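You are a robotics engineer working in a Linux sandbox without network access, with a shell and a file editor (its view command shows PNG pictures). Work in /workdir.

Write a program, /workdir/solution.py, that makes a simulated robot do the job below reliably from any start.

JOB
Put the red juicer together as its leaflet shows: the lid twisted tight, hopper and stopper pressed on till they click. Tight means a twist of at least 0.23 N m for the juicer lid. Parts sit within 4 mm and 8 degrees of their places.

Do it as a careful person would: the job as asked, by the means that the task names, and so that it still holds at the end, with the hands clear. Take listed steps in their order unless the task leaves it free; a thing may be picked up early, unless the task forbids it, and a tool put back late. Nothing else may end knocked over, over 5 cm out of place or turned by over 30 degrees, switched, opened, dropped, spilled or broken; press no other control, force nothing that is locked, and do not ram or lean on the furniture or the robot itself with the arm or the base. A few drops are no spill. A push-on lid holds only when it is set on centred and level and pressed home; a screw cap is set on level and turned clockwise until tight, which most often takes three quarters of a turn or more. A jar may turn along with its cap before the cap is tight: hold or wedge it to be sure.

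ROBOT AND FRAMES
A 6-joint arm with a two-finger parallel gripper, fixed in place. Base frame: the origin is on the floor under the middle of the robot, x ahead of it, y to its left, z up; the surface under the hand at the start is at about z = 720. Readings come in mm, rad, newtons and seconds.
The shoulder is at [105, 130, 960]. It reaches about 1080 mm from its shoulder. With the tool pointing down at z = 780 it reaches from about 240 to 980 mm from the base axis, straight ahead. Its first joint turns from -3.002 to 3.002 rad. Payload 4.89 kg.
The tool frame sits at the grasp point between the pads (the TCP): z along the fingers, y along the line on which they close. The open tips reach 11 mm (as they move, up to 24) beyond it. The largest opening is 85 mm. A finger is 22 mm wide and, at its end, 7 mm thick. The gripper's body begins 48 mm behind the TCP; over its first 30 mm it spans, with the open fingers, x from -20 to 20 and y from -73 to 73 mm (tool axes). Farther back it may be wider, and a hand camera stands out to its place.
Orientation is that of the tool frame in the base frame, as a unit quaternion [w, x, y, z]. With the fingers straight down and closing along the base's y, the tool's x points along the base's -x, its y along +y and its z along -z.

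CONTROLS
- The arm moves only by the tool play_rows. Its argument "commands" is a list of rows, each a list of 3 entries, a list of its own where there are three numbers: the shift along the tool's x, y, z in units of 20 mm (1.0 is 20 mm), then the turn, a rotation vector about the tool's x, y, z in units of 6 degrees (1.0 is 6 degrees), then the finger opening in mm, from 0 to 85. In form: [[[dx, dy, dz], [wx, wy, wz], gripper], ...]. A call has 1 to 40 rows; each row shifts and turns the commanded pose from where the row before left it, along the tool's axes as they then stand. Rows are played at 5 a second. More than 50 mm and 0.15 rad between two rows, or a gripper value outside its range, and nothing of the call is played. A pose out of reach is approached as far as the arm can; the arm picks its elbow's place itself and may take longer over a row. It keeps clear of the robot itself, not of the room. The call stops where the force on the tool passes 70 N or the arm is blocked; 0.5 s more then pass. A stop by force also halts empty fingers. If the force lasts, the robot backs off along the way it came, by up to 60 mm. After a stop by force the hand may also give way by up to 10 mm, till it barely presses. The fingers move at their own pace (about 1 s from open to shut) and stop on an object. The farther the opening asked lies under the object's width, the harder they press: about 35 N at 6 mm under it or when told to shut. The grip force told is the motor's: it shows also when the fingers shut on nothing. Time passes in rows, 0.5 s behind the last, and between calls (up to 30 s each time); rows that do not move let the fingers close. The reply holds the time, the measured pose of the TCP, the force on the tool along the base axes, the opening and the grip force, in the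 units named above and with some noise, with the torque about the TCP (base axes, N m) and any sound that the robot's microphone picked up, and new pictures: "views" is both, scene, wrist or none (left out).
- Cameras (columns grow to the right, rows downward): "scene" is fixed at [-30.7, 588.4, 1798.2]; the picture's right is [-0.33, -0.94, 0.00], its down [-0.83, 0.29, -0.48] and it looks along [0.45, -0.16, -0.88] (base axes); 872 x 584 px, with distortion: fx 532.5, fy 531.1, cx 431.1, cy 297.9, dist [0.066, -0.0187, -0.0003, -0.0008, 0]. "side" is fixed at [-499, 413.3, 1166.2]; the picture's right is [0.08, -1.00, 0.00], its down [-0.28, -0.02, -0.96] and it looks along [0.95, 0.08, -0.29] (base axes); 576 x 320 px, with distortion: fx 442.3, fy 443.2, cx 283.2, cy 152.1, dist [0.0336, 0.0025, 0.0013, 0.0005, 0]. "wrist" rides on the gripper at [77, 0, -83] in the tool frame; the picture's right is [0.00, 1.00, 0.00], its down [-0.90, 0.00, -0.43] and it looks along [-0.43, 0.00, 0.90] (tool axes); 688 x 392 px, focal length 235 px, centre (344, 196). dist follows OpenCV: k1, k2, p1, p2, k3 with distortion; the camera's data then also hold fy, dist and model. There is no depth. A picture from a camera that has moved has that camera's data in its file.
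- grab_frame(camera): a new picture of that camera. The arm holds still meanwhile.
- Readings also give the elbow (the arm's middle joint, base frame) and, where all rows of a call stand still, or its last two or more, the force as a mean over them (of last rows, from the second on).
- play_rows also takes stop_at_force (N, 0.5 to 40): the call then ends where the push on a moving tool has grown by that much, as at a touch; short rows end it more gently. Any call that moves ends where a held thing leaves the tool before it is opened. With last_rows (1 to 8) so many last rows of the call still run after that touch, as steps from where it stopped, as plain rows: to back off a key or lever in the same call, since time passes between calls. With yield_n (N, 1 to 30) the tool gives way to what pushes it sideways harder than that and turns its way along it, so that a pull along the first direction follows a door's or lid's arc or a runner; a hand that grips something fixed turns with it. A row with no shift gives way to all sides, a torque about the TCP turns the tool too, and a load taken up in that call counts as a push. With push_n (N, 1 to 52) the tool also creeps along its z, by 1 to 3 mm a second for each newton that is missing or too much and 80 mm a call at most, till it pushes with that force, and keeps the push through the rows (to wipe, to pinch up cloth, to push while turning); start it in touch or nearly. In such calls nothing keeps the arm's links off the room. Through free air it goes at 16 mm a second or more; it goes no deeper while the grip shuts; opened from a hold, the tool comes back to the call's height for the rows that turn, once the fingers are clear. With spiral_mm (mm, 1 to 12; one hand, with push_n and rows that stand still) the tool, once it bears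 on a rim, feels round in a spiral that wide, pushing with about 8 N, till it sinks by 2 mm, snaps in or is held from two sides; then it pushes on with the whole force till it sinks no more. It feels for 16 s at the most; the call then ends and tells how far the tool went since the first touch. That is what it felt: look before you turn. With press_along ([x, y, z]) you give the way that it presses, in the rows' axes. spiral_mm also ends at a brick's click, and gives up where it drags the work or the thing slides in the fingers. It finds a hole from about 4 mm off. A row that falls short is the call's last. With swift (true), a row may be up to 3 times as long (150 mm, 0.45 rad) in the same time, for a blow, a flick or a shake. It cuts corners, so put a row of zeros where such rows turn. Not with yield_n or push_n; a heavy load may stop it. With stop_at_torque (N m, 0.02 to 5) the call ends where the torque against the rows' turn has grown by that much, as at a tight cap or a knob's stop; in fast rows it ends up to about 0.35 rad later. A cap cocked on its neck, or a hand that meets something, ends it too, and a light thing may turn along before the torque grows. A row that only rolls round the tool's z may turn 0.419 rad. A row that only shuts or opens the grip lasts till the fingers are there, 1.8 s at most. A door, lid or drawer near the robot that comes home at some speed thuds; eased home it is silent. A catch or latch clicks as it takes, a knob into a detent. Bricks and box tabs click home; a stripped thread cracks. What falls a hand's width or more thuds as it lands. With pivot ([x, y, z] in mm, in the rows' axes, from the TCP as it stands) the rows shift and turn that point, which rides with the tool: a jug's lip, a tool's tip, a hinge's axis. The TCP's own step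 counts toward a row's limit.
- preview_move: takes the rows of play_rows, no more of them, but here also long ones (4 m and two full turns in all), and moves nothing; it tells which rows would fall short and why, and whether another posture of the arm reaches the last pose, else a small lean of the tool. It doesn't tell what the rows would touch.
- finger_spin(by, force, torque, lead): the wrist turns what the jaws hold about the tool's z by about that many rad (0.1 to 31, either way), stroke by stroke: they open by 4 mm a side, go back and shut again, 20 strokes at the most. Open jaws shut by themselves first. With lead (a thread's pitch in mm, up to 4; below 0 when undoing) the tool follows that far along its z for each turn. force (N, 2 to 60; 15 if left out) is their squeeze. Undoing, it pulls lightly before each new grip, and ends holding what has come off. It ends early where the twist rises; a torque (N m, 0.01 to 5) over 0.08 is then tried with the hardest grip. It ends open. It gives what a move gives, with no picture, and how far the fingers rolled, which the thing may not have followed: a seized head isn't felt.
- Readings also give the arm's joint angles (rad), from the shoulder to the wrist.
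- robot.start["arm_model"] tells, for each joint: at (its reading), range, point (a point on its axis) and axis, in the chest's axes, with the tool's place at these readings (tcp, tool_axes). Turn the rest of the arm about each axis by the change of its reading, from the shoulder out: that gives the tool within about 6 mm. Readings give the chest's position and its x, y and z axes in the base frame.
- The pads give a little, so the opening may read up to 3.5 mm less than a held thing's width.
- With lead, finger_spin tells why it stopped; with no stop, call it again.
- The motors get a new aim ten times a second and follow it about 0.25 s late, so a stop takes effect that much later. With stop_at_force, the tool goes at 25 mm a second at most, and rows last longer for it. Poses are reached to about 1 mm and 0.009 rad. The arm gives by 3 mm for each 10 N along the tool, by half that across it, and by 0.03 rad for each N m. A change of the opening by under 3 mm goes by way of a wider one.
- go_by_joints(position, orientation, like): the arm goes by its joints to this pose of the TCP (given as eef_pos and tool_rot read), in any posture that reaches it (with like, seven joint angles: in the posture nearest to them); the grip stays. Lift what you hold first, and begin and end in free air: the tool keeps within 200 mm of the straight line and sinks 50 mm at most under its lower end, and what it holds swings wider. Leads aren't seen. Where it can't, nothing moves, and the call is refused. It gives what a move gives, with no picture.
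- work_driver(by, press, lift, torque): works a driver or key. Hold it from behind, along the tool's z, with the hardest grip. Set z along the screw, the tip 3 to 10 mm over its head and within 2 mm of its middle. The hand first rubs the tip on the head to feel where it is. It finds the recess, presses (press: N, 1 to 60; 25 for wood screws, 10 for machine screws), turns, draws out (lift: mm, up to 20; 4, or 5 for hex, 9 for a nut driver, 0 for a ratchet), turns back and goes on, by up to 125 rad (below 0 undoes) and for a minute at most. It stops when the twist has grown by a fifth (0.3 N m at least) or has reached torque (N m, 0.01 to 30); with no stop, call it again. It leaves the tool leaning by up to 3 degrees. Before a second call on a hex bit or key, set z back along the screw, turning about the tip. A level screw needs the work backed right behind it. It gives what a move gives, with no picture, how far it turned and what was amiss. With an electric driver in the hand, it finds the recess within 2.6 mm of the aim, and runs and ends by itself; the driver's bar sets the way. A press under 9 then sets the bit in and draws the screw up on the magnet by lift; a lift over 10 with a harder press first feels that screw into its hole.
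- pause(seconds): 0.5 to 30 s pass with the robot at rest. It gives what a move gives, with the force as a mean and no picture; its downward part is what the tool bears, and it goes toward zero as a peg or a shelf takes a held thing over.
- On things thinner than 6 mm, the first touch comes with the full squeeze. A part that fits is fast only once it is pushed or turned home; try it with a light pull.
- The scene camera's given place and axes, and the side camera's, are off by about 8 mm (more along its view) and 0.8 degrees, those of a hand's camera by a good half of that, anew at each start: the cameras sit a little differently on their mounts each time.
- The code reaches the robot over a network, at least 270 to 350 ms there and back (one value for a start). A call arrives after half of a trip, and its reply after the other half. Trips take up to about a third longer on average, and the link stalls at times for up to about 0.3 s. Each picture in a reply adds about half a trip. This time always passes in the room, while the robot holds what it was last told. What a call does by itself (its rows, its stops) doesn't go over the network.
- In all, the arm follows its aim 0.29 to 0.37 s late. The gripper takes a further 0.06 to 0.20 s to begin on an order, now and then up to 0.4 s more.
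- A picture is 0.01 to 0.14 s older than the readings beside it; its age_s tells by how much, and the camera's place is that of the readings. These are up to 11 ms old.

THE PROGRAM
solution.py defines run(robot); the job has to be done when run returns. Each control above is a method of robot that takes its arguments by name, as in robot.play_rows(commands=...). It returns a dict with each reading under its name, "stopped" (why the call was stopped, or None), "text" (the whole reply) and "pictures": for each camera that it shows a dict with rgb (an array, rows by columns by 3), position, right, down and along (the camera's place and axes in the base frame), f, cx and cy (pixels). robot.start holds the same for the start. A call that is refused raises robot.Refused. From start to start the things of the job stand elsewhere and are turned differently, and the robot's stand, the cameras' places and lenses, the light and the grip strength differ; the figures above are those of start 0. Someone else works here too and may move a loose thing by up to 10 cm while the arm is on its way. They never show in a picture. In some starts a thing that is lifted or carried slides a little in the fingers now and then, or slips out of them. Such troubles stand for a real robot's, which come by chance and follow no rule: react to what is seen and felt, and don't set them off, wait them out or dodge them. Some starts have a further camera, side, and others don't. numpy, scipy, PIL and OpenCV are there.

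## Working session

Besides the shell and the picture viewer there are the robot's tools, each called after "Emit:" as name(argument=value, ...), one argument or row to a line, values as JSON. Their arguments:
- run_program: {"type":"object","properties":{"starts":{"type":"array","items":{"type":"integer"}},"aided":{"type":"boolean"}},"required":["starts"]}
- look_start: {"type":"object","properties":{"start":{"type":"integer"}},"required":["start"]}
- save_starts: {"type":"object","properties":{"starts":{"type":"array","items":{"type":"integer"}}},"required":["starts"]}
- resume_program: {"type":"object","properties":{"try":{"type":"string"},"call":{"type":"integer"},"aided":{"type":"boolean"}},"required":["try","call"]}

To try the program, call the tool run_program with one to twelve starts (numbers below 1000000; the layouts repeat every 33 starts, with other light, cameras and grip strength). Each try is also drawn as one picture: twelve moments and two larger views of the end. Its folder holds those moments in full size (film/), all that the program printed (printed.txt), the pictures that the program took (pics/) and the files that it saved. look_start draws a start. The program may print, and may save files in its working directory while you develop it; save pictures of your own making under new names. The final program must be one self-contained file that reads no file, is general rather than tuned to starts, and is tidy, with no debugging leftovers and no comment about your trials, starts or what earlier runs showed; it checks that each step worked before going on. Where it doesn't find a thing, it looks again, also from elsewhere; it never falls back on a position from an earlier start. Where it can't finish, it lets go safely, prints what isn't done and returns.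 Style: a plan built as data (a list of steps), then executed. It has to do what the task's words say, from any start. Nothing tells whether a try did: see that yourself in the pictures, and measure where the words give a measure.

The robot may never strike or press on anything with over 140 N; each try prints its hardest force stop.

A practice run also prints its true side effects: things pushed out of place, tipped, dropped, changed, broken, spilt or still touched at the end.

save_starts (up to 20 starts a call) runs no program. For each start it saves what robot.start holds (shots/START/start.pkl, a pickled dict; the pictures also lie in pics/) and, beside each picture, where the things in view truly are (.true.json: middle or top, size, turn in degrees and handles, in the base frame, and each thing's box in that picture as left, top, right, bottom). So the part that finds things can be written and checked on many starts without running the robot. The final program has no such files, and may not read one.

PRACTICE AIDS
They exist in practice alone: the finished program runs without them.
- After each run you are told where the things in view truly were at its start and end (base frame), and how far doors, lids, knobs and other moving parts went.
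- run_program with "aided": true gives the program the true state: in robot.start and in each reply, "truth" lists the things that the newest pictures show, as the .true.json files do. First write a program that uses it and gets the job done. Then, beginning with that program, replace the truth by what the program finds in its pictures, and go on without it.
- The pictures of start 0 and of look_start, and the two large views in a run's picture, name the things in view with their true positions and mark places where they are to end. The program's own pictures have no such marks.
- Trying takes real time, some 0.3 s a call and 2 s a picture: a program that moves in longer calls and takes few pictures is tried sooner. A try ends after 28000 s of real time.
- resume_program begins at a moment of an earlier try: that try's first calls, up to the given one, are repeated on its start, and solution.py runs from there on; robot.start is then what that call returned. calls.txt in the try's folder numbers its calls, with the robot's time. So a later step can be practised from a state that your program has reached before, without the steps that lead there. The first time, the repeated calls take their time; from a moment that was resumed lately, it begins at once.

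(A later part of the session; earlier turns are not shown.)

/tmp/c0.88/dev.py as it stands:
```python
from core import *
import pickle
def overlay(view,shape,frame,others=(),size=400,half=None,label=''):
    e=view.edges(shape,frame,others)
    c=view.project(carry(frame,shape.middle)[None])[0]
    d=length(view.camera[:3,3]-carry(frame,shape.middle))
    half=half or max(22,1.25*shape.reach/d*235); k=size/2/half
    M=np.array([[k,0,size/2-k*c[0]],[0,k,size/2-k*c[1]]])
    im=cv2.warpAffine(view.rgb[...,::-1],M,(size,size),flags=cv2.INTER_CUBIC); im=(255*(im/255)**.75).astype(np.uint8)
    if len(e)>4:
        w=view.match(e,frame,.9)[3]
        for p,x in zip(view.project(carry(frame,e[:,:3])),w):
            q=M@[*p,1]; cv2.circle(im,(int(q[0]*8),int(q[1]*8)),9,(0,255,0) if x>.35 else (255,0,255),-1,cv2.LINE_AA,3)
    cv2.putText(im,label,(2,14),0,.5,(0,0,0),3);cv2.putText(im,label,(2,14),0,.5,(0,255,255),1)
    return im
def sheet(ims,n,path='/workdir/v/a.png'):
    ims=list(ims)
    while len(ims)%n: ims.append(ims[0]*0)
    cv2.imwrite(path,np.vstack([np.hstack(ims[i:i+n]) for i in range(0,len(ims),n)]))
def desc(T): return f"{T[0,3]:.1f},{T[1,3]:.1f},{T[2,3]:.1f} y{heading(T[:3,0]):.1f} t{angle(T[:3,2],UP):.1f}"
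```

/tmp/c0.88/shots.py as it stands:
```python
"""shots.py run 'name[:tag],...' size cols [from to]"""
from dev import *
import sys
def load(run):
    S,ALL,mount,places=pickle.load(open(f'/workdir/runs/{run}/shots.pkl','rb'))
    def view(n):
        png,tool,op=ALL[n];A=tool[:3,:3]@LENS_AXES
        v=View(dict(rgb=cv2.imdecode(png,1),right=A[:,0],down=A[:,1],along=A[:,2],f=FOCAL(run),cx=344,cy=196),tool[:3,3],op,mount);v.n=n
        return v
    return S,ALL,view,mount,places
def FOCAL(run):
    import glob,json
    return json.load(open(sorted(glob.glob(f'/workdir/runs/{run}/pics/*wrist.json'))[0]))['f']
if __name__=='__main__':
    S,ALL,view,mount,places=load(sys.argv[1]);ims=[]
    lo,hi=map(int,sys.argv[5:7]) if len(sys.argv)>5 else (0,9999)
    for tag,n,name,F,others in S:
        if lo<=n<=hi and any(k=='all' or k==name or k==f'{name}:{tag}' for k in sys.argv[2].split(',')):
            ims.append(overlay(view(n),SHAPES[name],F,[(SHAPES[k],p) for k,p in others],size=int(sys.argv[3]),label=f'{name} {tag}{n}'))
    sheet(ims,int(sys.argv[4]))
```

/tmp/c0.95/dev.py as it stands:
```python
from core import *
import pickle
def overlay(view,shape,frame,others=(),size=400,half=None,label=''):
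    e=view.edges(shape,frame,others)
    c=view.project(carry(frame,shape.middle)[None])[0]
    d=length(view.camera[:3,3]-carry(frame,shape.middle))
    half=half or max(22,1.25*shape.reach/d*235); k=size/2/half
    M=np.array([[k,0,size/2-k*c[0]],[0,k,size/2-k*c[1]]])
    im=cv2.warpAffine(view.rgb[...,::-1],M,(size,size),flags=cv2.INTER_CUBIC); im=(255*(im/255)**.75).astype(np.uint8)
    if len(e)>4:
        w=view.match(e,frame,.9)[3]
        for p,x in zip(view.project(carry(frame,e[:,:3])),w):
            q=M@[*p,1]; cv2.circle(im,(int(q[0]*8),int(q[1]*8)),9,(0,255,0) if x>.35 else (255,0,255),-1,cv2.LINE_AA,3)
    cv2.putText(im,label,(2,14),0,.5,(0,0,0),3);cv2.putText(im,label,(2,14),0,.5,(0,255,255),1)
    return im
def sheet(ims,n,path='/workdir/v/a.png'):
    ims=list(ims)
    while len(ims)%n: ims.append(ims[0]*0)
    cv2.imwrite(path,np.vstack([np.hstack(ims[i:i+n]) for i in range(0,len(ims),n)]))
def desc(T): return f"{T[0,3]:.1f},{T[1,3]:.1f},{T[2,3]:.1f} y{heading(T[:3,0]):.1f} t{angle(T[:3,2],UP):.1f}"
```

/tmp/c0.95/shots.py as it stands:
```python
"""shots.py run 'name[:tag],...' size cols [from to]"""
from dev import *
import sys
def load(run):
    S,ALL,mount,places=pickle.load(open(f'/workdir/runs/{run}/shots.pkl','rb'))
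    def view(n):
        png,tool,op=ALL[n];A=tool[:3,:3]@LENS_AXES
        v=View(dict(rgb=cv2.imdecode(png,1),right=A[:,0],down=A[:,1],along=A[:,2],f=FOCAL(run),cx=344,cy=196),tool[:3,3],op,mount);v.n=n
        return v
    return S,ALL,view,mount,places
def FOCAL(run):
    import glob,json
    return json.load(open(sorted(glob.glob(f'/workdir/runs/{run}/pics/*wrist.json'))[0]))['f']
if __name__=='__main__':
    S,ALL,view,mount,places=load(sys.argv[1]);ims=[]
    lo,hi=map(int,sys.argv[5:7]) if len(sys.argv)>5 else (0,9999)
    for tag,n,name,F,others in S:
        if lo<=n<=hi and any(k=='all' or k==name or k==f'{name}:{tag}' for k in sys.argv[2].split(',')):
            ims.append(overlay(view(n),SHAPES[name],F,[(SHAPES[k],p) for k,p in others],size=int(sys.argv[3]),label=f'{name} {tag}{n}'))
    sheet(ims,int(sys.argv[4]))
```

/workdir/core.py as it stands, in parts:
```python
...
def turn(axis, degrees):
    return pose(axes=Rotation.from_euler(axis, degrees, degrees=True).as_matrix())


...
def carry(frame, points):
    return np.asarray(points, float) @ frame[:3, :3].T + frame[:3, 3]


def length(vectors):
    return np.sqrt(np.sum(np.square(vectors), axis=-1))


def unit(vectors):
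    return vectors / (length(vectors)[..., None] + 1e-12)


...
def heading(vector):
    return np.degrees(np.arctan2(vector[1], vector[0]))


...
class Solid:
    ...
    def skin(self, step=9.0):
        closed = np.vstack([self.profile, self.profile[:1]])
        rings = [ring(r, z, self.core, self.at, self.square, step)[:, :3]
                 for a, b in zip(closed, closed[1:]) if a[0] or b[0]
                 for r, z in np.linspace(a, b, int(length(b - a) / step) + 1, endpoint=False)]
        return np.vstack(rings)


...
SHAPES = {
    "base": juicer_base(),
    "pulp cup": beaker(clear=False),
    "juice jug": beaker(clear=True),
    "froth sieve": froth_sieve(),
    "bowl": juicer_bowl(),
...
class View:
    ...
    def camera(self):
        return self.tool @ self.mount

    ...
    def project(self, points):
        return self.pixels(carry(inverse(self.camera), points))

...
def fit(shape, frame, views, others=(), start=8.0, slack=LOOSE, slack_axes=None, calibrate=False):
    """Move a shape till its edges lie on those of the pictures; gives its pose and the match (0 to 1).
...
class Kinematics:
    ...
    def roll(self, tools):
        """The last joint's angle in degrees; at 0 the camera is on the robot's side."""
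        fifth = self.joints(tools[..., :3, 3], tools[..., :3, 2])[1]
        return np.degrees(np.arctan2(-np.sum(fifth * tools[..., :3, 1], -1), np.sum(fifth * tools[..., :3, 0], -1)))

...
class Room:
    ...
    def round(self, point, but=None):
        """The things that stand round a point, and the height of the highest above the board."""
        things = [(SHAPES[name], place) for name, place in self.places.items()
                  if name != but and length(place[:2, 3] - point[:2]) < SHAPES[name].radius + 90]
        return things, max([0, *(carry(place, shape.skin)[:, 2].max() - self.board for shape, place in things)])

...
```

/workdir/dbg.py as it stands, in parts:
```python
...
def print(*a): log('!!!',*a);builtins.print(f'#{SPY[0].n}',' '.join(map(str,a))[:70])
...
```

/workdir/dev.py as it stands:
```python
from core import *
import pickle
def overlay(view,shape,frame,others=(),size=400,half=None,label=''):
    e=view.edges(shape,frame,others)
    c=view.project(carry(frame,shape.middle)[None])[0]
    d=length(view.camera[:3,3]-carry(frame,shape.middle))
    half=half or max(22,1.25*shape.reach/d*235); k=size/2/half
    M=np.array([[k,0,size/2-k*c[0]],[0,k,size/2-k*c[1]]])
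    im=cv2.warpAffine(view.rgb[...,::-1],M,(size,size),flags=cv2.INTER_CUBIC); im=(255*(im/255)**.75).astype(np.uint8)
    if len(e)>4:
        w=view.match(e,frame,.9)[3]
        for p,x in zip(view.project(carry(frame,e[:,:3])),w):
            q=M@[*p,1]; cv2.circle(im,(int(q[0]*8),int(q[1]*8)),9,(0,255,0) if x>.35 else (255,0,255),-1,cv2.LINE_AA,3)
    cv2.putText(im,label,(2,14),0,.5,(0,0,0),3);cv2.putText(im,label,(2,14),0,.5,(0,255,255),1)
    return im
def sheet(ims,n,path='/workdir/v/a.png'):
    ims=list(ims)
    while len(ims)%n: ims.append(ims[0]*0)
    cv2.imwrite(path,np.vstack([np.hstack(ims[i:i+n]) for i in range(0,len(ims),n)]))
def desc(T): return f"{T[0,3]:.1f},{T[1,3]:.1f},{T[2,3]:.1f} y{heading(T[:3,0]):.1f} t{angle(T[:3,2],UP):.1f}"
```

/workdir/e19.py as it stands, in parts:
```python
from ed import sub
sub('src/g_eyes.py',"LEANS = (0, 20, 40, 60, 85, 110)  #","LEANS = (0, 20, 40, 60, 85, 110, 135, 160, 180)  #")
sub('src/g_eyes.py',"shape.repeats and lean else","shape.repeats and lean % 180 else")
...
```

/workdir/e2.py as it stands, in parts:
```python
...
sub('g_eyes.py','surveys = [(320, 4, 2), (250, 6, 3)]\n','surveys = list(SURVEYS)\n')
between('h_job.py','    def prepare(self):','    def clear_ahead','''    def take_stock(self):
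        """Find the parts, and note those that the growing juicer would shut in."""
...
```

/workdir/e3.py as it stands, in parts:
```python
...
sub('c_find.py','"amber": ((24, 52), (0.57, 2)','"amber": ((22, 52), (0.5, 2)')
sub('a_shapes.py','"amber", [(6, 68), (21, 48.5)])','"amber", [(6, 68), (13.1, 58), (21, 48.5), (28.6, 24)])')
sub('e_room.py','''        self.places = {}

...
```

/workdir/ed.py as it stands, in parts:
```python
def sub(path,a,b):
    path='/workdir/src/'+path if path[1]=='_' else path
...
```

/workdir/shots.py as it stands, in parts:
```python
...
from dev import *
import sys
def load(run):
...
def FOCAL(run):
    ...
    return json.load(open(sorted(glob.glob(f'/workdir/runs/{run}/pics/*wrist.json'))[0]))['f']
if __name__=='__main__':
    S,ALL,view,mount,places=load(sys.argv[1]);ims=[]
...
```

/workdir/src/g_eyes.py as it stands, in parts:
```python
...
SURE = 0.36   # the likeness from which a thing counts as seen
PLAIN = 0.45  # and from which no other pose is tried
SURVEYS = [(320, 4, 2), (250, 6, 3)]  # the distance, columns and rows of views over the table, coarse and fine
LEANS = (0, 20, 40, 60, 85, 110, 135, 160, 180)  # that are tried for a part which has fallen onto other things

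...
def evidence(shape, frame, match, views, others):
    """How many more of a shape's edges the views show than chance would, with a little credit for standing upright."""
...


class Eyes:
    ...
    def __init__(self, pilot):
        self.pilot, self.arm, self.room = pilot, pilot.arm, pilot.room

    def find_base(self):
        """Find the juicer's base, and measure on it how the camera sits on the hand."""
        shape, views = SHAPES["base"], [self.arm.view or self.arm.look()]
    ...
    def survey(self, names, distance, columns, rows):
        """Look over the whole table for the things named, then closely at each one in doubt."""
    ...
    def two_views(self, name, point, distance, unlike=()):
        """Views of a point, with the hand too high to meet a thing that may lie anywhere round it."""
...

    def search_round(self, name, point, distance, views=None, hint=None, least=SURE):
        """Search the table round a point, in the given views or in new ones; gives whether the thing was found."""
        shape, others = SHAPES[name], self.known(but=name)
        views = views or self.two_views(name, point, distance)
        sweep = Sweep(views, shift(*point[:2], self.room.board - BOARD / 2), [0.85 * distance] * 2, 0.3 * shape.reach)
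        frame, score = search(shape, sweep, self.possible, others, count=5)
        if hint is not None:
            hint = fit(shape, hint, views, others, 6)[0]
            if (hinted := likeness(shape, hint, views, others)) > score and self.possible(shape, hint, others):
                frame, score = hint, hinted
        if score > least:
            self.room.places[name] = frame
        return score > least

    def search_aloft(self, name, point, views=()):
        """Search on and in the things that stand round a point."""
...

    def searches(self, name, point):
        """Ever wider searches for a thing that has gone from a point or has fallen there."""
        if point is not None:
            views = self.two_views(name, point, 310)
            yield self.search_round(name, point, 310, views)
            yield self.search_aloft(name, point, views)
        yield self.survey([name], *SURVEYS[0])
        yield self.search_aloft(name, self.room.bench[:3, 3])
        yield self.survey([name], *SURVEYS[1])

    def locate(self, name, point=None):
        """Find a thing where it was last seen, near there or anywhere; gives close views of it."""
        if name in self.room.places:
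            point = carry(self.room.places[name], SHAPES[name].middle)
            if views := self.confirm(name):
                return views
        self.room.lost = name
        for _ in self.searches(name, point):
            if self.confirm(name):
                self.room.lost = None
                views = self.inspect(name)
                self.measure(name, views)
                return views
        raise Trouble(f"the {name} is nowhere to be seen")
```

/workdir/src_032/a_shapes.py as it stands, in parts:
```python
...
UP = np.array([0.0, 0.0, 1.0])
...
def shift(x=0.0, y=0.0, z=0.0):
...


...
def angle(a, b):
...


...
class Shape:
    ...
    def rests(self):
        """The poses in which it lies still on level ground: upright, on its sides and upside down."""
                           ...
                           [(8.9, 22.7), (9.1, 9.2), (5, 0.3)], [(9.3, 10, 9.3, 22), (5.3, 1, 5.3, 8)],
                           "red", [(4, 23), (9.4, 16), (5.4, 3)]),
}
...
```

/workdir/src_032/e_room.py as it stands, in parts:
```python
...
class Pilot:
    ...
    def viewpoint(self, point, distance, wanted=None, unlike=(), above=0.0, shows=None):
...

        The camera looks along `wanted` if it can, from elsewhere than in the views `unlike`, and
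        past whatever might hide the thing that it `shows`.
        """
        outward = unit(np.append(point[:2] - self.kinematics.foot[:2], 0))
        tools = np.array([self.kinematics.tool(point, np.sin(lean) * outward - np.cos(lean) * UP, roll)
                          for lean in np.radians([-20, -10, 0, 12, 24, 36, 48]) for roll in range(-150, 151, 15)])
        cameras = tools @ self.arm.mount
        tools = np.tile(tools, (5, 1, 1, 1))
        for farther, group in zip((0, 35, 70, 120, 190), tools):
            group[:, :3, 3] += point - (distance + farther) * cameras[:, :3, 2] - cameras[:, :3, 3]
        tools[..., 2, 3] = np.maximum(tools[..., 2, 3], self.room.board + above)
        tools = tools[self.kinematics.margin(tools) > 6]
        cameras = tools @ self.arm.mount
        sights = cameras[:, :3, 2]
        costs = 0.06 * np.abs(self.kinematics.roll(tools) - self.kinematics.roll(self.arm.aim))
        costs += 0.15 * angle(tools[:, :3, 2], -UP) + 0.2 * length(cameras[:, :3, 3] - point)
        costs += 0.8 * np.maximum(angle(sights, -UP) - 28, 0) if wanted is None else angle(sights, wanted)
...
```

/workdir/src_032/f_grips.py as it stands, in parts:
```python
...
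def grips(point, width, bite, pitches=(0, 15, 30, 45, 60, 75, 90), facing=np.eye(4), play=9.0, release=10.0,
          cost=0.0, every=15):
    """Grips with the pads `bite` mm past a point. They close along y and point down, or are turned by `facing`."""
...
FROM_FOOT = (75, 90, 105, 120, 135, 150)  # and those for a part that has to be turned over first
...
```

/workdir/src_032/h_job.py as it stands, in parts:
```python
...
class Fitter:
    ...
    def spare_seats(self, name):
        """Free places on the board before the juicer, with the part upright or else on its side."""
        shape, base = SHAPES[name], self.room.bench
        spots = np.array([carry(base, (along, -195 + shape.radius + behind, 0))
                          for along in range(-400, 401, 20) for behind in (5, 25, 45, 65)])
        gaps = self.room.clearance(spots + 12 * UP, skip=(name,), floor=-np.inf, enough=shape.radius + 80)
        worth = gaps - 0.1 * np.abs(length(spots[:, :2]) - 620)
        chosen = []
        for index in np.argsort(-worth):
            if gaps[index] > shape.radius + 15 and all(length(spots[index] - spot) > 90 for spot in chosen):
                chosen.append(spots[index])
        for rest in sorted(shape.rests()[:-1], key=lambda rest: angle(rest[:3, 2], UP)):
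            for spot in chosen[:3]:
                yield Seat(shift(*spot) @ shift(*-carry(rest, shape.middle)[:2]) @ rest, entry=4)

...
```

```bash
cd /workdir; cat > t64.py <<'E'
from shots import *
def crop(v,p,half,size=300,label=''):
    c=v.project(np.array([p],float))[0];d=length(v.camera[:3,3]-p);h=half/d*235;k=size/2/h
    M=np.array([[k,0,size/2-k*c[0]],[0,k,size/2-k*c[1]]])
    im=cv2.warpAffine(v.rgb[...,::-1],M,(size,size),flags=cv2.INTER_CUBIC); im=(255*(im/255)**.75).astype(np.uint8)
    cv2.putText(im,f'{label}{v.n} d{d:.0f}',(2,14),0,.5,(0,255,255),1);return im
if __name__=='__main__':
    ims=[]
    S,ALL,view,mount,places=load('035_start202')
    for n in (188,200,201,202,203): ims.append(crop(view(n),np.array([585,-285,756.]),60))
    S,ALL,view,mount,places=load('035_start187')
    for n in (301,314,315,341,342): ims.append(crop(view(n),np.array([448,378,737.]),40))
    S,ALL,view,mount,places=load('035_start201')
    for n in (319,320,323): ims.append(crop(view(n),np.array([191,547,730.]),40))
    ims.append(crop(view(325),np.array([191,547,760.]),40))
    ims.append(crop(view(327),np.array([568,477,906.]),40))
    sheet(ims,5)
E
python3 t64.py; awk '/#29[0-9] /,/#320 /' runs/035_start201/log.txt | cut -c1-150| grep -v route | head -70
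```

```text
  #290 play1 stop12 [379.2,413.6,786.0]F[0.1,-0.2,0.2] w26.4
!!! laid stopper [ -13. -134.] t 66 out 161
   at [397. 458. 737.]
  #291 play4  [377.3,412.5,925.8]F[-0.7,0.2,0.1] w85.2
  #292 play6P  [406.5,430.8,1077.8]F[0.2,0.5,0.4] w85.2
  #293 play17P  [356.2,369.4,1076.4]F[-0.5,-0.1,-0.4] w85.2
   cand [398. 452. 732.] t 7 0.42 views [292, 293]
search_round stopper [428. 416. 728.] 310 True 398.1,450.7,720.8 y12 t7.0
  #294 play15P  [393.5,423.6,769.8]F[-0.9,0.0,-0.4] w85.2
  #295 play40  [372.2,450.1,1080.3]F[0.7,-0.6,0.0] w85.2
  #296 play11P  [372.3,448.6,772.2]F[-0.1,-0.2,-0.4] w85.2
measure stopper 398.1,450.7,720.8 y12 t7.0 0.26
   cand [399. 455. 738.] t 91 0.43 views [294, 296]
search_round stopper [398. 452. 732.] 180 True 402.5,465.7,738.3 y152 t91.2
  #297 play2P  [371.9,452.0,777.9]F[-0.4,-0.5,0.4] w85.2
  #298 play40  [395.3,427.0,1084.5]F[-0.5,1.0,-0.3] w85.2
  #299 play11P  [397.0,425.8,775.0]F[0.9,0.0,0.0] w85.2
measure stopper 402.6,465.7,738.5 y157 t90.3 0.47
  #300 play3P  [401.5,434.1,779.3]F[0.2,0.3,-1.1] w85.2
  #301 play29P  [414.2,448.0,782.3]F[0.6,0.8,0.0] w85.2
measure stopper 402.9,465.8,737.7 y155 t90.6 0.43
===== stopper
  #302 play29P  [400.8,433.8,778.1]F[0.0,0.3,0.8] w85.2
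  #303 play29P  [412.9,450.4,781.9]F[0.4,-0.3,0.1] w85.2
measure stopper 402.9,465.8,738.2 y152 t91.1 0.45
  #304 play27P  [560.5,452.4,989.6]F[0.3,0.0,-0.2] w85.2
  #305 play10P  [603.4,491.3,983.3]F[-0.4,-0.5,-0.1] w85.2
spout 499.8,543.8,863.4 y-44 t0.0 -44.27282749811177
!!! aside stopper
pick stopper w18.6 pitch90 roll-27
  #306 play27P  [391.0,455.5,805.6]F[0.2,0.7,0.0] w32.9
measure stopper 402.9,465.8,738.2 y154 t90.7 0.47
  #307 play1 stop6 [395.4,452.9,767.3]F[-0.6,0.4,0.2] w32.9
  #308 play2P stop6 [395.6,453.9,756.4]F[0.5,0.7,-0.4] w32.9
  #309 play4  [395.5,453.9,756.5]F[-0.1,-0.3,1.0] w18.8
  #310 play3P  [396.0,453.9,789.9]F[-0.4,-0.2,0.0] w18.8
inhand [-0.4,-0.2,-0.4]r[-0.6,0.8,-0.0] at 403.1,466.8,771.3 y149 t91.6 0.5
  #311 play13P  [193.3,581.6,774.7]F[-0.3,-1.0,-0.3] w18.8
inhand [0.3,0.1,-0.8]r[-0.5,0.8,-0.0] at 194.7,586.6,750.7 y-139 t66.0 0.52
lower 192.8,585.1,732.7 y-139 t66.2 drop 2.0
  #312 play2 stop6 [190.9,579.6,764.1]F[-0.4,0.1,0.4] w18.8
  #313 play2 stop6 [191.0,579.7,763.0]F[-0.3,0.1,0.0] w18.8
  #314 play2P stop5 [192.2,579.7,755.6]F[1.3,0.2,0.0] w18.8
inhand [0.3,0.1,-1.0]r[-0.4,1.1,-0.0] at 193.6,584.8,731.5 y-139 t66.3 0.51
lowered [1.0,1.2,-0.4]r[0.1,0.0,-0.2]
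  #315 play3  [192.2,579.7,755.7]F[0.5,0.2,0.0] w28.4
  #316 play1 stop12 [192.6,600.6,797.0]F[-0.6,-0.6,0.8] w28.4
  #317 play5P  [195.5,596.1,777.2]F[-0.7,0.2,0.1] w85.1
  #318 play14P  [210.4,563.9,777.1]F[-0.2,0.1,0.6] w85.1
measure stopper 193.6,584.8,731.5 y-139 t66.3 0.03
search_round stopper [191. 575. 736.] 180 True 191.1,547.2,713.6 y-0 t1.6
  #319 play2P  [210.5,535.6,766.3]F[0.1,0.1,-0.5] w85.1
  #320 play14P  [195.9,568.7,766.1]F[0.4,0.0,0.5] w85.1
```

View /workdir/v/a.png

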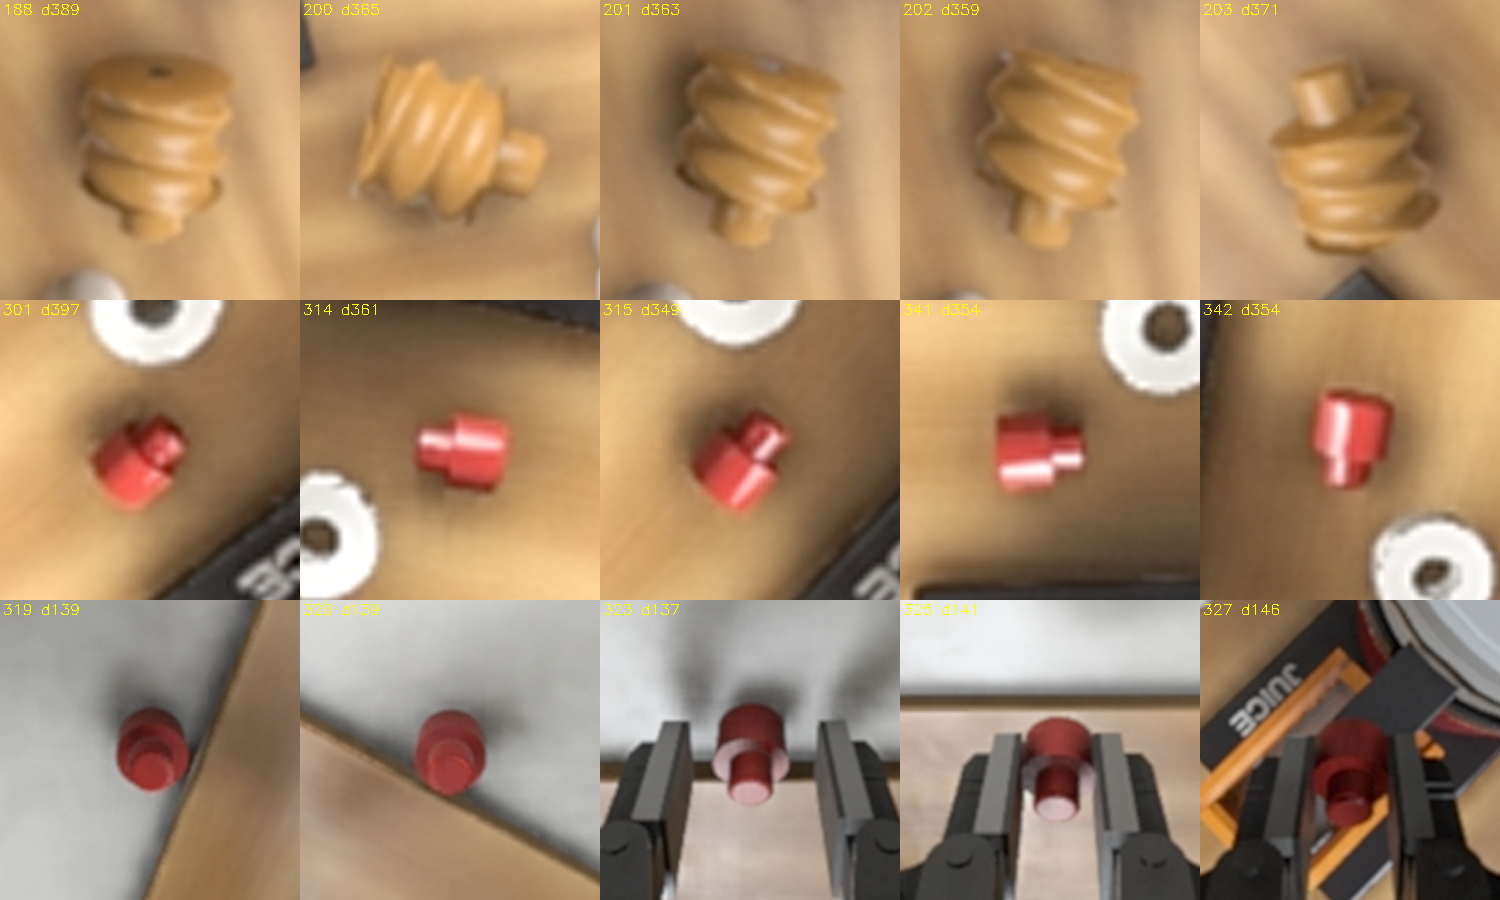

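```bash
cd /workdir; for s in 187 194 198 203 202; do echo == $s;  awk '/laid auger/,/lowered/' runs/035_start$s/log.txt | grep -E '^(measure|inhand|pick)' | head -8 | cut -c1-110; done; echo; awk '/laid stopper/,/#470 /' runs/035_start202/log.txt | grep -E '^(measure|pick|lower|!!!|search)' | cut -c1-110; cat src/f_grips.py
```

```text
== 187
measure auger 187.3,613.7,755.0 y-140 t86.6 0.57
measure auger 187.4,613.6,754.9 y-141 t86.7 0.6
measure auger 187.4,613.6,754.8 y-139 t86.3 0.58
pick auger w26 pitch30 roll123
measure auger 187.2,613.5,755.6 y-140 t86.5 0.59
inhand [0.5,-0.1,0.0]r[-0.6,1.4,-0.3] at 186.9,613.2,790.8 y-147 t87.8 0.56
inhand [-0.5,0.1,0.3]r[-0.2,1.4,-0.3] at 430.6,543.9,958.6 y-44 t0.3 0.61
inhand [-1.6,0.0,0.7]r[-0.1,1.9,-0.3] at 428.8,543.5,898.9 y-44 t0.9 0.62
== 194
measure auger 327.0,492.7,757.2 y-1 t89.1 0.54
measure auger 327.0,492.5,757.7 y6 t89.6 0.53
measure auger 326.9,492.5,757.6 y7 t89.6 0.55
pick auger w26 pitch45 roll99
measure auger 326.9,492.3,757.4 y8 t89.7 0.57
inhand [0.3,-1.1,1.5]r[-0.4,0.9,0.2] at 329.6,491.7,791.8 y15 t90.2 0.62
inhand [0.1,-1.1,1.6]r[-0.5,0.8,0.2] at 537.5,508.2,957.8 y44 t0.3 0.63
inhand [-17.8,2.8,-8.0]r[3.1,12.3,0.2] at 522.0,498.3,869.2 y45 t11.9 0.47
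== 198
== 203
measure auger 393.6,754.2,757.3 y39 t90.1 0.59
measure auger 393.5,754.2,757.3 y39 t90.1 0.54
measure auger 393.5,754.2,757.2 y39 t90.1 0.53
pick auger w26 pitch45 roll-38
measure auger 393.5,754.5,756.9 y33 t90.4 0.51
inhand [2.4,0.5,0.4]r[1.4,-0.8,0.1] at 395.4,756.5,792.0 y47 t89.6 0.62
inhand [2.5,0.6,0.4]r[1.4,-1.1,0.1] at 501.9,612.2,959.3 y-15 t0.7 0.6
inhand [-8.8,7.6,-18.0]r[8.0,10.9,-0.1] at 491.6,622.9,866.8 y-14 t13.9 0.31
== 202
measure auger 600.4,-255.9,755.6 y63 t89.8 0.49
pick auger w26 pitch60 roll68
measure auger 600.4,-255.5,756.3 y63 t89.9 0.48
inhand [-0.3,-0.6,-1.6]r[-0.9,-1.0,-0.1] at 600.4,-256.2,790.8 y-119 t90.3 0.45
inhand [-1.1,1.3,-1.7]r[0.9,1.3,-0.1] at 692.0,-71.3,959.8 y-135 t2.8 0.46
inhand [-0.9,0.6,-2.3]r[-0.3,-0.4,-0.1] at 688.4,-69.8,896.7 y-135 t1.9 0.48
inhand [13.4,-7.3,-15.0]r[-8.1,-13.0,-0.2] at 671.3,-71.7,864.8 y-144 t16.4 0.2

!!! laid stopper [-211.  115.] t 66 out 159
search_round stopper [686. 144. 728.] 310 True 791.3,145.2,728.6 y4 t9.7
measure stopper 791.7,148.5,719.4 y6 t17.8 0.37
search_round stopper [793. 145. 730.] 180 False 791.7,148.5,719.4 y6 t17.8
measure stopper 791.7,148.5,719.4 y6 t17.8 0.3
measure stopper 791.7,148.5,719.4 y6 t17.8 0.29
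search_round stopper [793. 145. 730.] 180 True 808.6,140.7,737.6 y-7 t90.2
measure stopper 808.7,140.5,737.3 y160 t89.8 0.43
search_round stopper [798. 143. 737.] 180 False 808.7,140.5,737.3 y160 t89.8
!!! aside stopper
pick stopper w18.6 pitch90 roll19
measure stopper 808.8,140.3,737.4 y-6 t90.2 0.46
lower 556.9,249.7,732.6 y-178 t66.2 drop 0.0
lowered [1.2,0.3,-1.5]r[0.2,0.1,-0.6]
measure stopper 557.7,250.2,730.9 y-179 t66.3 0.2
search_round stopper [549. 245. 735.] 180 True 554.1,249.1,737.0 y34 t92.4
measure stopper 554.1,249.1,737.0 y34 t93.1 0.47
!!! aside stopper
pick stopper w18.6 pitch90 roll159
measure stopper 554.0,249.4,736.5 y34 t92.3 0.49
lower 556.9,249.7,732.6 y-135 t66.2 drop 2.0
lowered [1.8,0.2,-0.1]r[-0.3,-0.1,-0.1]
measure stopper 556.1,247.7,735.2 y-165 t89.3 0.41
search_round stopper [548. 240. 735.] 180 False 556.1,247.7,735.2 y-165 t89.3
!!! aside stopper
pick stopper w18.6 pitch90 roll146
measure stopper 556.1,247.8,735.4 y134 t90.0 0.48
lower 556.9,249.7,732.6 y-135 t66.2 drop 2.0
lowered [1.8,-0.1,-1.4]r[-0.2,-0.4,-0.5]
measure stopper 556.4,249.7,735.9 y-162 t89.1 0.47
!!! no grip on the stopper suits its place
measure stopper 557.1,249.0,737.4 y68 t91.1 0.43
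search_round stopper [549. 241. 737.] 180 False 557.1,249.0,737.4 y68 t91.1
!!! aside stopper
pick stopper w18.6 pitch75 roll144
measure stopper 557.1,249.6,736.5 y67 t91.1 0.46
lower 556.9,249.7,732.6 y-135 t66.2 drop 0.0
lowered [2.5,-1.2,-0.4]r[0.5,-0.3,-0.1]
measure stopper 555.6,250.2,730.2 y-136 t66.0 0.21
search_round stopper [548. 243. 735.] 180 True 554.0,248.6,735.0 y-51 t89.2
measure stopper 554.8,248.2,737.2 y-42 t90.7 0.44
search_round stopper [547. 240. 737.] 180 False 554.8,248.2,737.2 y-42 t90.7
!!! aside stopper
pick stopper w18.6 pitch90 roll145
measure stopper 554.6,248.9,736.5 y-41 t90.5 0.46
lower 556.9,249.7,732.6 y-101 t66.2 drop 2.0
lowered [1.2,-0.6,-1.6]r[0.1,-0.1,-0.3]
measure stopper 556.4,248.9,735.1 y-46 t89.2 0.44
search_round stopper [549. 240. 735.] 180 False 556.4,248.9,735.1 y-46 t89.2
!!! aside stopper
pick stopper w18.6 pitch90 roll145
measure stopper 556.4,248.8,735.1 y-44 t89.8 0.49
lower 556.9,249.7,732.6 y-102 t66.2 drop 2.0
lowered [0.4,-1.3,-0.7]r[0.1,-0.1,0.0]
measure stopper 555.6,251.4,735.1 y-45 t90.1 0.43
search_round stopper [547. 243. 735.] 180 False 555.6,251.4,735.1 y-45 t90.1
!!! no grip on the stopper suits its place
measure stopper 556.4,251.0,737.5 y-41 t91.1 0.41
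search_round stopper [548. 243. 737.] 180 False 556.4,251.0,737.5 y-41 t91.1
pick stopper w18.6 pitch75 roll-37
measure stopper 556.5,250.9,737.7 y-39 t92.0 0.45


# ---------------------------------------------------------------- grips

@dataclass
class Grip:
    """A way to hold a part, which can be repeated every `every` degrees round the part's axis."""

    frame: np.ndarray   # the tool's pose on the part
    width: float        # of the part between the pads
    opening: float      # of the fingers as they come
    release: float      # and as they go
    cost: float
    every: int = 15
    gap: float = 0.8    # that the hand must keep from other things


def grips(point, width, bite, pitches=(0, 15, 30, 45, 60, 75, 90), facing=np.eye(4), play=9.0, release=10.0,
          cost=0.0, every=15):
    """Grips with the pads `bite` mm past a point. They close along y and point down, or are turned by `facing`."""
    level = shift(*point) @ facing @ turn("y", 180)
    flips = (0, 180) if point[0] or point[1] else (0,)
    return [Grip(level @ turn("y", pitch) @ turn("z", flip) @ shift(z=bite - tip_reach(width)), width,
                 width + 2 * play, width + release, cost + 0.12 * abs(pitch), every)
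            for pitch in sorted({*pitches, *(-p for p in pitches)}) for flip in flips]


def box_grips(height, bite, wall):
    """Grips across a box of 84 by 58 mm, and pinches of its short and long walls."""
    return (grips((0, 0, height), 58, bite, play=10, every=180)
            + grips((42 - wall / 2, 0, height), wall, bite, AT_RIM, facing=turn("z", 90), cost=4, every=180)
            + grips((0, 29 - wall / 2, height), wall, bite, AT_RIM, cost=4, every=180))


APPROACH = 48.0                           # from how far back the fingers come
AT_RIM = (0, 15, 30, 45, 56, 66)          # pitches at which one finger can go into a hollow part
FROM_FOOT = (75, 90, 105, 120, 135, 150)  # and those for a part that has to be turned over first
GRIPS = {
    "pulp cup": box_grips(77, 11, 2.5) + grips((0, 0, 16), 58, 11, FROM_FOOT, play=10, cost=6, every=180),
    "juice jug": box_grips(77, 11, 2.5) + grips((0, 0, 16), 58, 11, FROM_FOOT, play=10, cost=6, every=180),
    "froth sieve": box_grips(19, 3.5, 7.5) + grips((0, 0, 5), 50, 4, FROM_FOOT, cost=6, every=180),
    "bowl": grips((0, 57.5, 57), 4, 11, AT_RIM) + grips((85, 0, 9), 20, 9, FROM_FOOT, cost=9, every=360),
    "hub seal": grips((0, 0, 9), 37.4, 3.5, (0, 8, 20, 40, 60), play=7, release=2.6),
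    "wiper frame": grips((0, 50.9, 49), 6, 3.5, AT_RIM),
    "strainer": grips((0, 47.5, 69), 13.5, 4.5, AT_RIM) + grips((0, 34.5, 9), 4, 9, FROM_FOOT, cost=6),
    "auger": (grips((0, 0, 60), 26, 7, (0, 10)) + grips((0, 0, 62), 26, 5, (20, 30, 45, 60, 75), cost=1)
              + grips((0, 0, 28), 57, 10, (45, 60, *FROM_FOOT), cost=20)),
    "lid": grips((0, 0, 70), 46, 12) + grips((0, 62.5, 11), 3, 10, FROM_FOOT, cost=9),
    "hopper": (grips((0, 43, 38), 4, 9, (0, 20, 40, 60), facing=turn("x", -45))
               + grips((0, 0, 8), 54, 8, FROM_FOOT, cost=6)),
    "pusher": (grips((0, 0, 76), 26, 10) + grips((0, 0, 34), 36, 9, (45, 60, *FROM_FOOT), cost=12)
               + grips((0, 0, 13), 36, 7, FROM_FOOT, play=7, cost=16)),
    "stopper": (grips((0, 0, 19), 18.6, 5, (0, 12, 24, 36, 48, 60, 75), play=7, release=8)
                + grips((0, 0, 14), 18.6, 5, FROM_FOOT, play=7, cost=6)),
}


def awkward(usual):
    """Shallow and slanting grips in between the usual ones, for a part that none of those can reach."""
    return [replace(grip, frame=grip.frame @ pads @ turn("xy", (slant, pitch)) @ shift(z=-1.5) @ inverse(pads),
                    opening=grip.width + 11, every=6 if grip.every < 90 else grip.every, cost=grip.cost + abs(slant),
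                    gap=-1.0 if slant else grip.gap)
            for grip in usual for pads in [shift(z=tip_reach(grip.width) - 6)]
            for pitch in (-5, 0, 5) for slant in ((0, -12, 12) if grip.width < 30 else (0,))]


def drawn_out(shape, grip):
    """The grip, moved toward the part's nearer end till the hand gets past the part; None if too little is held."""
    hand = spread_out(np.array([grip.frame @ shift(z=-back) for back in np.linspace(0, APPROACH, 13)]),
                      hand_skin(grip.opening))
    tips = carry(grip.frame, [(x, 0, tip_reach(grip.width)) for x in (-11, 11)])[:, 2]
    way, depth = (1, shape.height - tips.min()) if tips.mean() > shape.middle[2] else (-1, tips.max())
    for out in np.arange(0, np.clip(depth - 9, 1, 17), 2):
        if shape.distance(hand + way * out * UP).min() > grip.gap + 1:
            return replace(grip, frame=shift(z=way * out) @ grip.frame, cost=grip.cost + 0.3 * out)
    return None


@cache
def grips_on(name, usual=True):
    """The usual or else the awkward grips that a part leaves room for, the best first."""
    fitted = [drawn_out(SHAPES[name], grip) for grip in (GRIPS[name] if usual else awkward(GRIPS[name]))]
    return sorted(filter(None, fitted), key=lambda grip: grip.cost)


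@dataclass
class Seat:
    """Where a part is to go."""

    frame: np.ndarray
    entry: float = 0.0   # how far above that it first meets what takes it
    drop: float = 0.0    # how far above that the fingers have to let go
    repeats: int = 0     # every how many degrees the part may be turned there; 0 if at will
    keyed: bool = False  # whether it has to be turned till it finds a hexagonal shaft


class Chooser:
    """Chooses the grip that suits both where a part lies and where it goes."""

    def __init__(self, room, kinematics):
        self.room, self.kinematics = room, kinematics

    def costs(self, tools, hand, name, rise, least_gap=Grip.gap):
        """What speaks against each tool pose and the way to it; infinite where it can't be taken."""
        costs = np.full(len(tools), np.inf)
        backed = tools @ shift(z=-APPROACH)
        margin = np.min([self.kinematics.margin(poses) for poses in (tools, backed, shift(z=rise) @ tools)], axis=0)
        points = spread_out(tools, hand)
        usable = (margin > 0) & np.all(points[..., 2] > self.room.ground(points) + 2, axis=1)
        if usable.any():
            poses = np.concatenate([tools[usable], (tools + backed)[usable] / 2, backed[usable]])
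            gaps = self.room.clearance(spread_out(poses, hand), skip=(name,), floor=-np.inf, enough=16).min(axis=1)
            arm = self.room.clearance(self.kinematics.balls(poses), enough=80).min(axis=1) - Kinematics.GIRTH
            gap = np.minimum(gaps, arm - 4).reshape(3, -1).min(axis=0)
            costs[usable] = np.where(gap > least_gap, 24 / np.maximum(gap, 1.5) - 1.5 - np.minimum(gap, 0), np.inf)
        roll = np.abs(self.kinematics.roll(tools))
        return costs + 0.2 * np.maximum(35 - margin, 0) + 0.01 * roll + 0.03 * angle(tools[:, :3, 2], -UP)

    def placings(self, name, grip, frames, seat):
        """For each of the tool's poses on a part, the cost of setting it down so, and the drop that this needs."""
        hand = np.vstack([hand_skin(grip.width), hand_skin(grip.release)])
        costs, drops = np.full(len(frames), np.inf), np.zeros(len(frames))
        for drop in seat.drop + np.array([0, 2, 4, 6, 9, 12, 16, 21, 26, 32]):
            left = np.isinf(costs)
            if not left.any() or drop > max(seat.entry - 2, seat.drop):
                break
            tools = shift(z=drop) @ seat.frame @ frames[left]
            costs[left] = 0.5 * self.costs(tools, hand, name, seat.entry + 16 - drop) + 0.4 * drop
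            drops[left] = drop
        return costs, drops

    def turned(self, name, grip, on_part, seat):
        """The seat, turned and with a drop to suit the way that a part is held; None if there is none."""
        if not SHAPES[name].repeats and angle(seat.frame[:3, 2], UP) > 5:  # rolled so that the hand is on top
            seat = replace(seat, frame=seat.frame @ turn("z", heading(-seat.frame[2, :3]) - heading(on_part[:3, 2])))
        yaws = np.arange(0, 360, seat.repeats or 15)
        spins = np.array([inverse(seat.frame) @ about(seat.frame, yaw) for yaw in yaws])
        costs, drops = self.placings(name, grip, spins @ on_part, seat)
        costs += 5 * (seat.frame @ spins)[:, :2, 2] @ unit(seat.frame[:2, 3])  # a lying part's top toward the robot
        best = np.argmin(costs + 0.01 * np.minimum(yaws, 360 - yaws))
        if np.isfinite(costs[best]):
            return costs[best], replace(seat, frame=seat.frame @ spins[best], drop=drops[best])
        return np.inf, None

    def choose(self, name, seat, avoid=(), usual=True):
        """The best grip, the tool's pose on the part, and the seat to suit; None if there is none."""
        shape, place = SHAPES[name], self.room.places[name]
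        best, lowest = None, np.inf
        for grip in grips_on(name, usual):
            if grip.cost >= lowest:
                break
            frames = np.array([turn("z", yaw) @ grip.frame for yaw in range(0, 360, grip.every)])
            picks = grip.cost + self.costs(place @ frames, hand_skin(grip.opening), name, 40, grip.gap)
            if shape.baffles(place) and grip.width > 10:  # only a pinch of the rim proves that an end is open
                picks += 40 if name in self.room.tried else np.inf
            for tool in avoid:
                picks += 8 * (np.abs(place @ frames - tool)[:, :3, :3].max(axis=(1, 2)) < 0.4)
            for index in np.argsort(picks)[:None if shape.repeats else 1]:
                if picks[index] < lowest:
                    cost, suited = self.turned(name, grip, frames[index], seat)
                    if picks[index] + cost < lowest:
                        best, lowest = (grip, frames[index], suited), picks[index] + cost
        return best
```

```bash
cd /workdir; ls runs/*/views.pkl | sed 's/runs.//;s/.views.pkl//' | tr '\n' ' '; cat > t65.py <<'E'
from core import *
for n,s in SHAPES.items():
    out=[]
    weight=s.skin.mean(0)
    for yaw in {0: [0], 180: [0, 90], 360: [90]}[s.repeats]:
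        side = carry(turn("z", yaw), [*s.skin, weight])[:, ::2].astype(np.float32)
        hull = cv2.convexHull(side[:-1])[:, 0]
        for a, b in zip(hull, np.roll(hull, -1, axis=0)):
            lean, size = heading(b - a), length(b - a)
            if 15 < lean < 165 and size > 8: 
                x=(side[-1] - a) @ unit(b - a)
                out.append((round(lean),round(float(size)),round(float(x),1),bool(-3<x<size+3)))
    print(n,np.round(weight,1),out)
E
python3 t65.py; df -h /workdir | tail -1
```

```text
022_start130 022_start132 022_start133 028_start161 029_start163 029_start168 033_start200 034_start201 035_start187 035_start194 035_start198 035_start201 035_start202 035_start203 base [ 0.   0.  53.1] [(91, 139, 46.1, True), (154, 65, 16.8, True)]
pulp cup [ 0.  0. 41.] [(90, 88, 41.0, True), (90, 88, 41.0, True)]
juice jug [ 0.  0. 41.] [(90, 88, 41.0, True), (90, 88, 41.0, True)]
froth sieve [ 0.  0. 12.] [(74, 15, 1.1, True), (74, 15, 4.7, True)]
bowl [-0.8  0.  21. ] [(90, 68, 21.0, True)]
hub seal [-0. -0.  5.] [(90, 10, 5.0, True)]
wiper frame [-0.  -0.  26.2] [(90, 53, 26.2, True)]
strainer [-0.  -0.  44.9] [(71, 59, 31.4, True), (90, 19, -11.1, False)]
auger [-0.  -0.  30.7] [(128, 25, 4.7, True), (90, 46, 30.7, True)]
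lid [-0.   0.  35.2] [(129, 65, 40.6, True), (90, 35, 35.2, True)]
hopper [-0.   0.  22.6] [(61, 50, 7.1, True)]
pusher [-0.   0.  43.8] [(107, 32, -4.3, False), (85, 52, 42.1, True)]
packing ring [-0.  -0.   5.5] [(90, 11, 5.5, True)]
stopper [-0.   0.  10.4] [(66, 10, 7.4, True), (90, 13, 1.4, True)]
/dev/vda        252G  3.8G   78G   5% /
```

```bash
cd /workdir; cp -r src src_036; cat > e20.py <<'E'
from ed import sub
sub('g_eyes.py','''PLAIN = 0.45  # and from which no other pose is tried
''','''PLAIN = 0.45  # and from which no other pose is tried
FAINT = 0.22  # and from which a place is worth a close look
''')
sub('g_eyes.py','''        self.pilot, self.arm, self.room = pilot, pilot.arm, pilot.room

    def find_base''','''        self.pilot, self.arm, self.room = pilot, pilot.arm, pilot.room
        self.hunches = []  # likeness and pose of whatever a search has seen at least faintly

    def find_base''')
sub('g_eyes.py','''                frame, score = hint, hinted
        if score > least:''','''                frame, score = hint, hinted
        if score > FAINT:
            self.hunches.append((score, frame))
        if score > least:''')
sub('g_eyes.py','''    def searches(self, name, point):
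        """Ever wider searches for a thing that has gone from a point or has fallen there."""
        if point is not None:
            views = self.two_views(name, point, 310)
            yield self.search_round(name, point, 310, views)
            yield self.search_aloft(name, point, views)
        yield self.survey([name], *SURVEYS[0])
        yield self.search_aloft(name, self.room.bench[:3, 3])
        yield self.survey([name], *SURVEYS[1])
''','''    def try_hunches(self, name, count):
        """Take a thing to be at each of the likeliest places in turn."""
        shape, frames = SHAPES[name], [frame for _, frame in sorted(self.hunches, key=lambda hunch: -hunch[0])]
        while frames and count:
            self.room.places[name], count = frames[0], count - 1
            frames = [frame for frame in frames if length(carry(frame - frames[0], shape.middle)) > 40]
            yield
        self.hunches = []

    def searches(self, name, point):
        """Ever wider searches for a thing that has gone from a point or has fallen there."""
        self.room.lost, self.hunches = name, []
        if point is not None:
            views = self.two_views(name, point, 310)
            yield self.search_round(name, point, 310, views)
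            yield self.search_aloft(name, point, views)
            yield from self.try_hunches(name, 1)
        yield self.survey([name], *SURVEYS[0])
        yield self.search_aloft(name, self.room.bench[:3, 3])
        yield from self.try_hunches(name, 1)
        yield self.survey([name], *SURVEYS[1])
        self.room.lost = None
        yield from self.try_hunches(name, 3)
''')
sub('g_eyes.py','''        self.room.lost = name
        for _ in self.searches''','''        for _ in self.searches''')
sub('e_room.py','''        tools = np.tile(tools, (5, 1, 1, 1))
        for farther, group in zip((0, 35, 70, 120, 190), tools):''','''        tools = np.tile(tools, (6, 1, 1, 1))
        for farther, group in zip((0, 35, 70, 120, 190, 280), tools):''')
sub('h_job.py','''        for rest in sorted(shape.rests()[:-1], key=lambda rest: angle(rest[:3, 2], UP)):
''','''        upright, *tipped, _ = shape.rests()
        for rest in [upright, *sorted(tipped, key=lambda rest: abs(rest[2, 2]))]:
''')
sub('a_shapes.py','''"red", [(4, 23), (9.4, 16), (5.4, 3)]),''','''"red", [(4, 23), (9.4, 16), (5.4, 3)], (shift(z=9) @ turn("x", 180),)),''')
sub('f_grips.py','''                + grips((0, 0, 14), 18.6, 5, FROM_FOOT, play=7, cost=6)),''','''                + grips((0, 0, 19), 18.6, 3, (70, 80), play=7, release=8, cost=3)
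                + grips((0, 0, 14), 18.6, 5, FROM_FOOT, play=7, cost=6)),''')
E
cat ed.py; sed -n 1,92p src/a_shapes.py | grep -A4 'def carry'; PYTHONPATH=. python3 e20.py; python3 build.py
cat > t66.py <<'E'
from shots import *
import glob
sh=SHAPES['stopper']
for p in sorted(glob.glob('runs/*/views.pkl')):
    run=p.split('/')[1]
    try: S,ALL,view,mount,places=load(run);FOCAL(run)
    except Exception as e: continue
    ms=[s for s in S if s[0]=='m' and s[2]=='stopper']
    out=[]
    for a,b in zip(ms,ms[1:]):
        if np.allclose(a[3],b[3]) and 0<b[1]-a[1]<3:
            vs=[view(a[1]),view(b[1])];F=a[3];oth=[(SHAPES[k],q) for k,q in a[4] if length(q[:2,3]-F[:2,3])<330]
            f0=fit(sh,F,vs,oth,6);f1=fit(sh,f0[0]@shift(*sh.middle)@sh.twins[0]@shift(*-sh.middle),vs,oth,6)
            e0,e1=evidence(sh,*f0,vs,oth),evidence(sh,*f1,vs,oth)
            s=f"#{a[1]} z{F[2,3]:.0f} t{angle(F[:3,2],UP):.0f} {e0:.0f}/{e1:.0f}{' FLIP' if e1>e0 else ''}"
            out.append(s)
    print(run,'; '.join(out))
E
python3 t66.py
```

```text
def sub(path,a,b):
    path='/workdir/src/'+path if path[1]=='_' else path
    s=open(path).read();assert s.count(a)==1,(path,a[:60],s.count(a));open(path,'w').write(s.replace(a,b))
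def between(path,a,b,new):
    path='/workdir/src/'+path if path[1]=='_' else path
    s=open(path).read();assert s.count(a)==1,(path,a,s.count(a));i=s.index(a);j=s.index(b,i+1) if b else len(s);open(path,'w').write(s[:i]+new+s[j:])
def carry(frame, points):
    return np.asarray(points, float) @ frame[:3, :3].T + frame[:3, 3]


def length(vectors):
033_start200 
034_start201 
035_start187 #289 z726 t4 45/21; #347 z737 t90 37/1; #365 z875 t0 46/38; #373 z873 t0 45/33
035_start194 
035_start198 #262 z728 t3 52/25; #276 z727 t5 -1/-5; #278 z738 t91 34/15; #280 z738 t91 35/14; #282 z738 t90 38/14; #298 z875 t0 41/25; #304 z874 t0 39/22
035_start201 #279 z728 t0 48/32; #294 z721 t7 3/-11; #297 z738 t90 29/10; #300 z738 t91 24/5; #302 z738 t91 27/8; #317 z731 t66 -21/-18 FLIP; #319 z713 t0 39/44 FLIP; #333 z874 t0 7/-8; #339 z875 t26 24/37 FLIP; #341 z879 t41 29/47 FLIP; #344 z879 t42 25/42 FLIP; #363 z874 t0 7/-7; #467 z889 t16 3/-14
035_start202 #345 z726 t0 37/19; #359 z719 t18 21/-5; #360 z719 t18 7/-11; #361 z719 t18 9/-7; #362 z719 t18 8/-6; #363 z719 t18 8/-8; #365 z737 t90 24/4; #382 z731 t66 -4/-3 FLIP; #384 z737 t93 29/-1; #397 z735 t89 22/6; #409 z736 t89 30/12; #412 z737 t91 23/5; #430 z730 t66 -3/-1 FLIP; #432 z737 t91 24/8; #444 z735 t89 23/8; #458 z735 t90 27/9; #461 z737 t91 20/6; #478 z874 t0 36/18; #484 z873 t0 40/22
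035_start203 #277 z728 t0 33/18; #291 z723 t17 16/-2; #293 z739 t92 40/23; #295 z739 t92 38/22; #297 z740 t93 36/21; #313 z875 t0 37/21; #320 z874 t4 42/26
```

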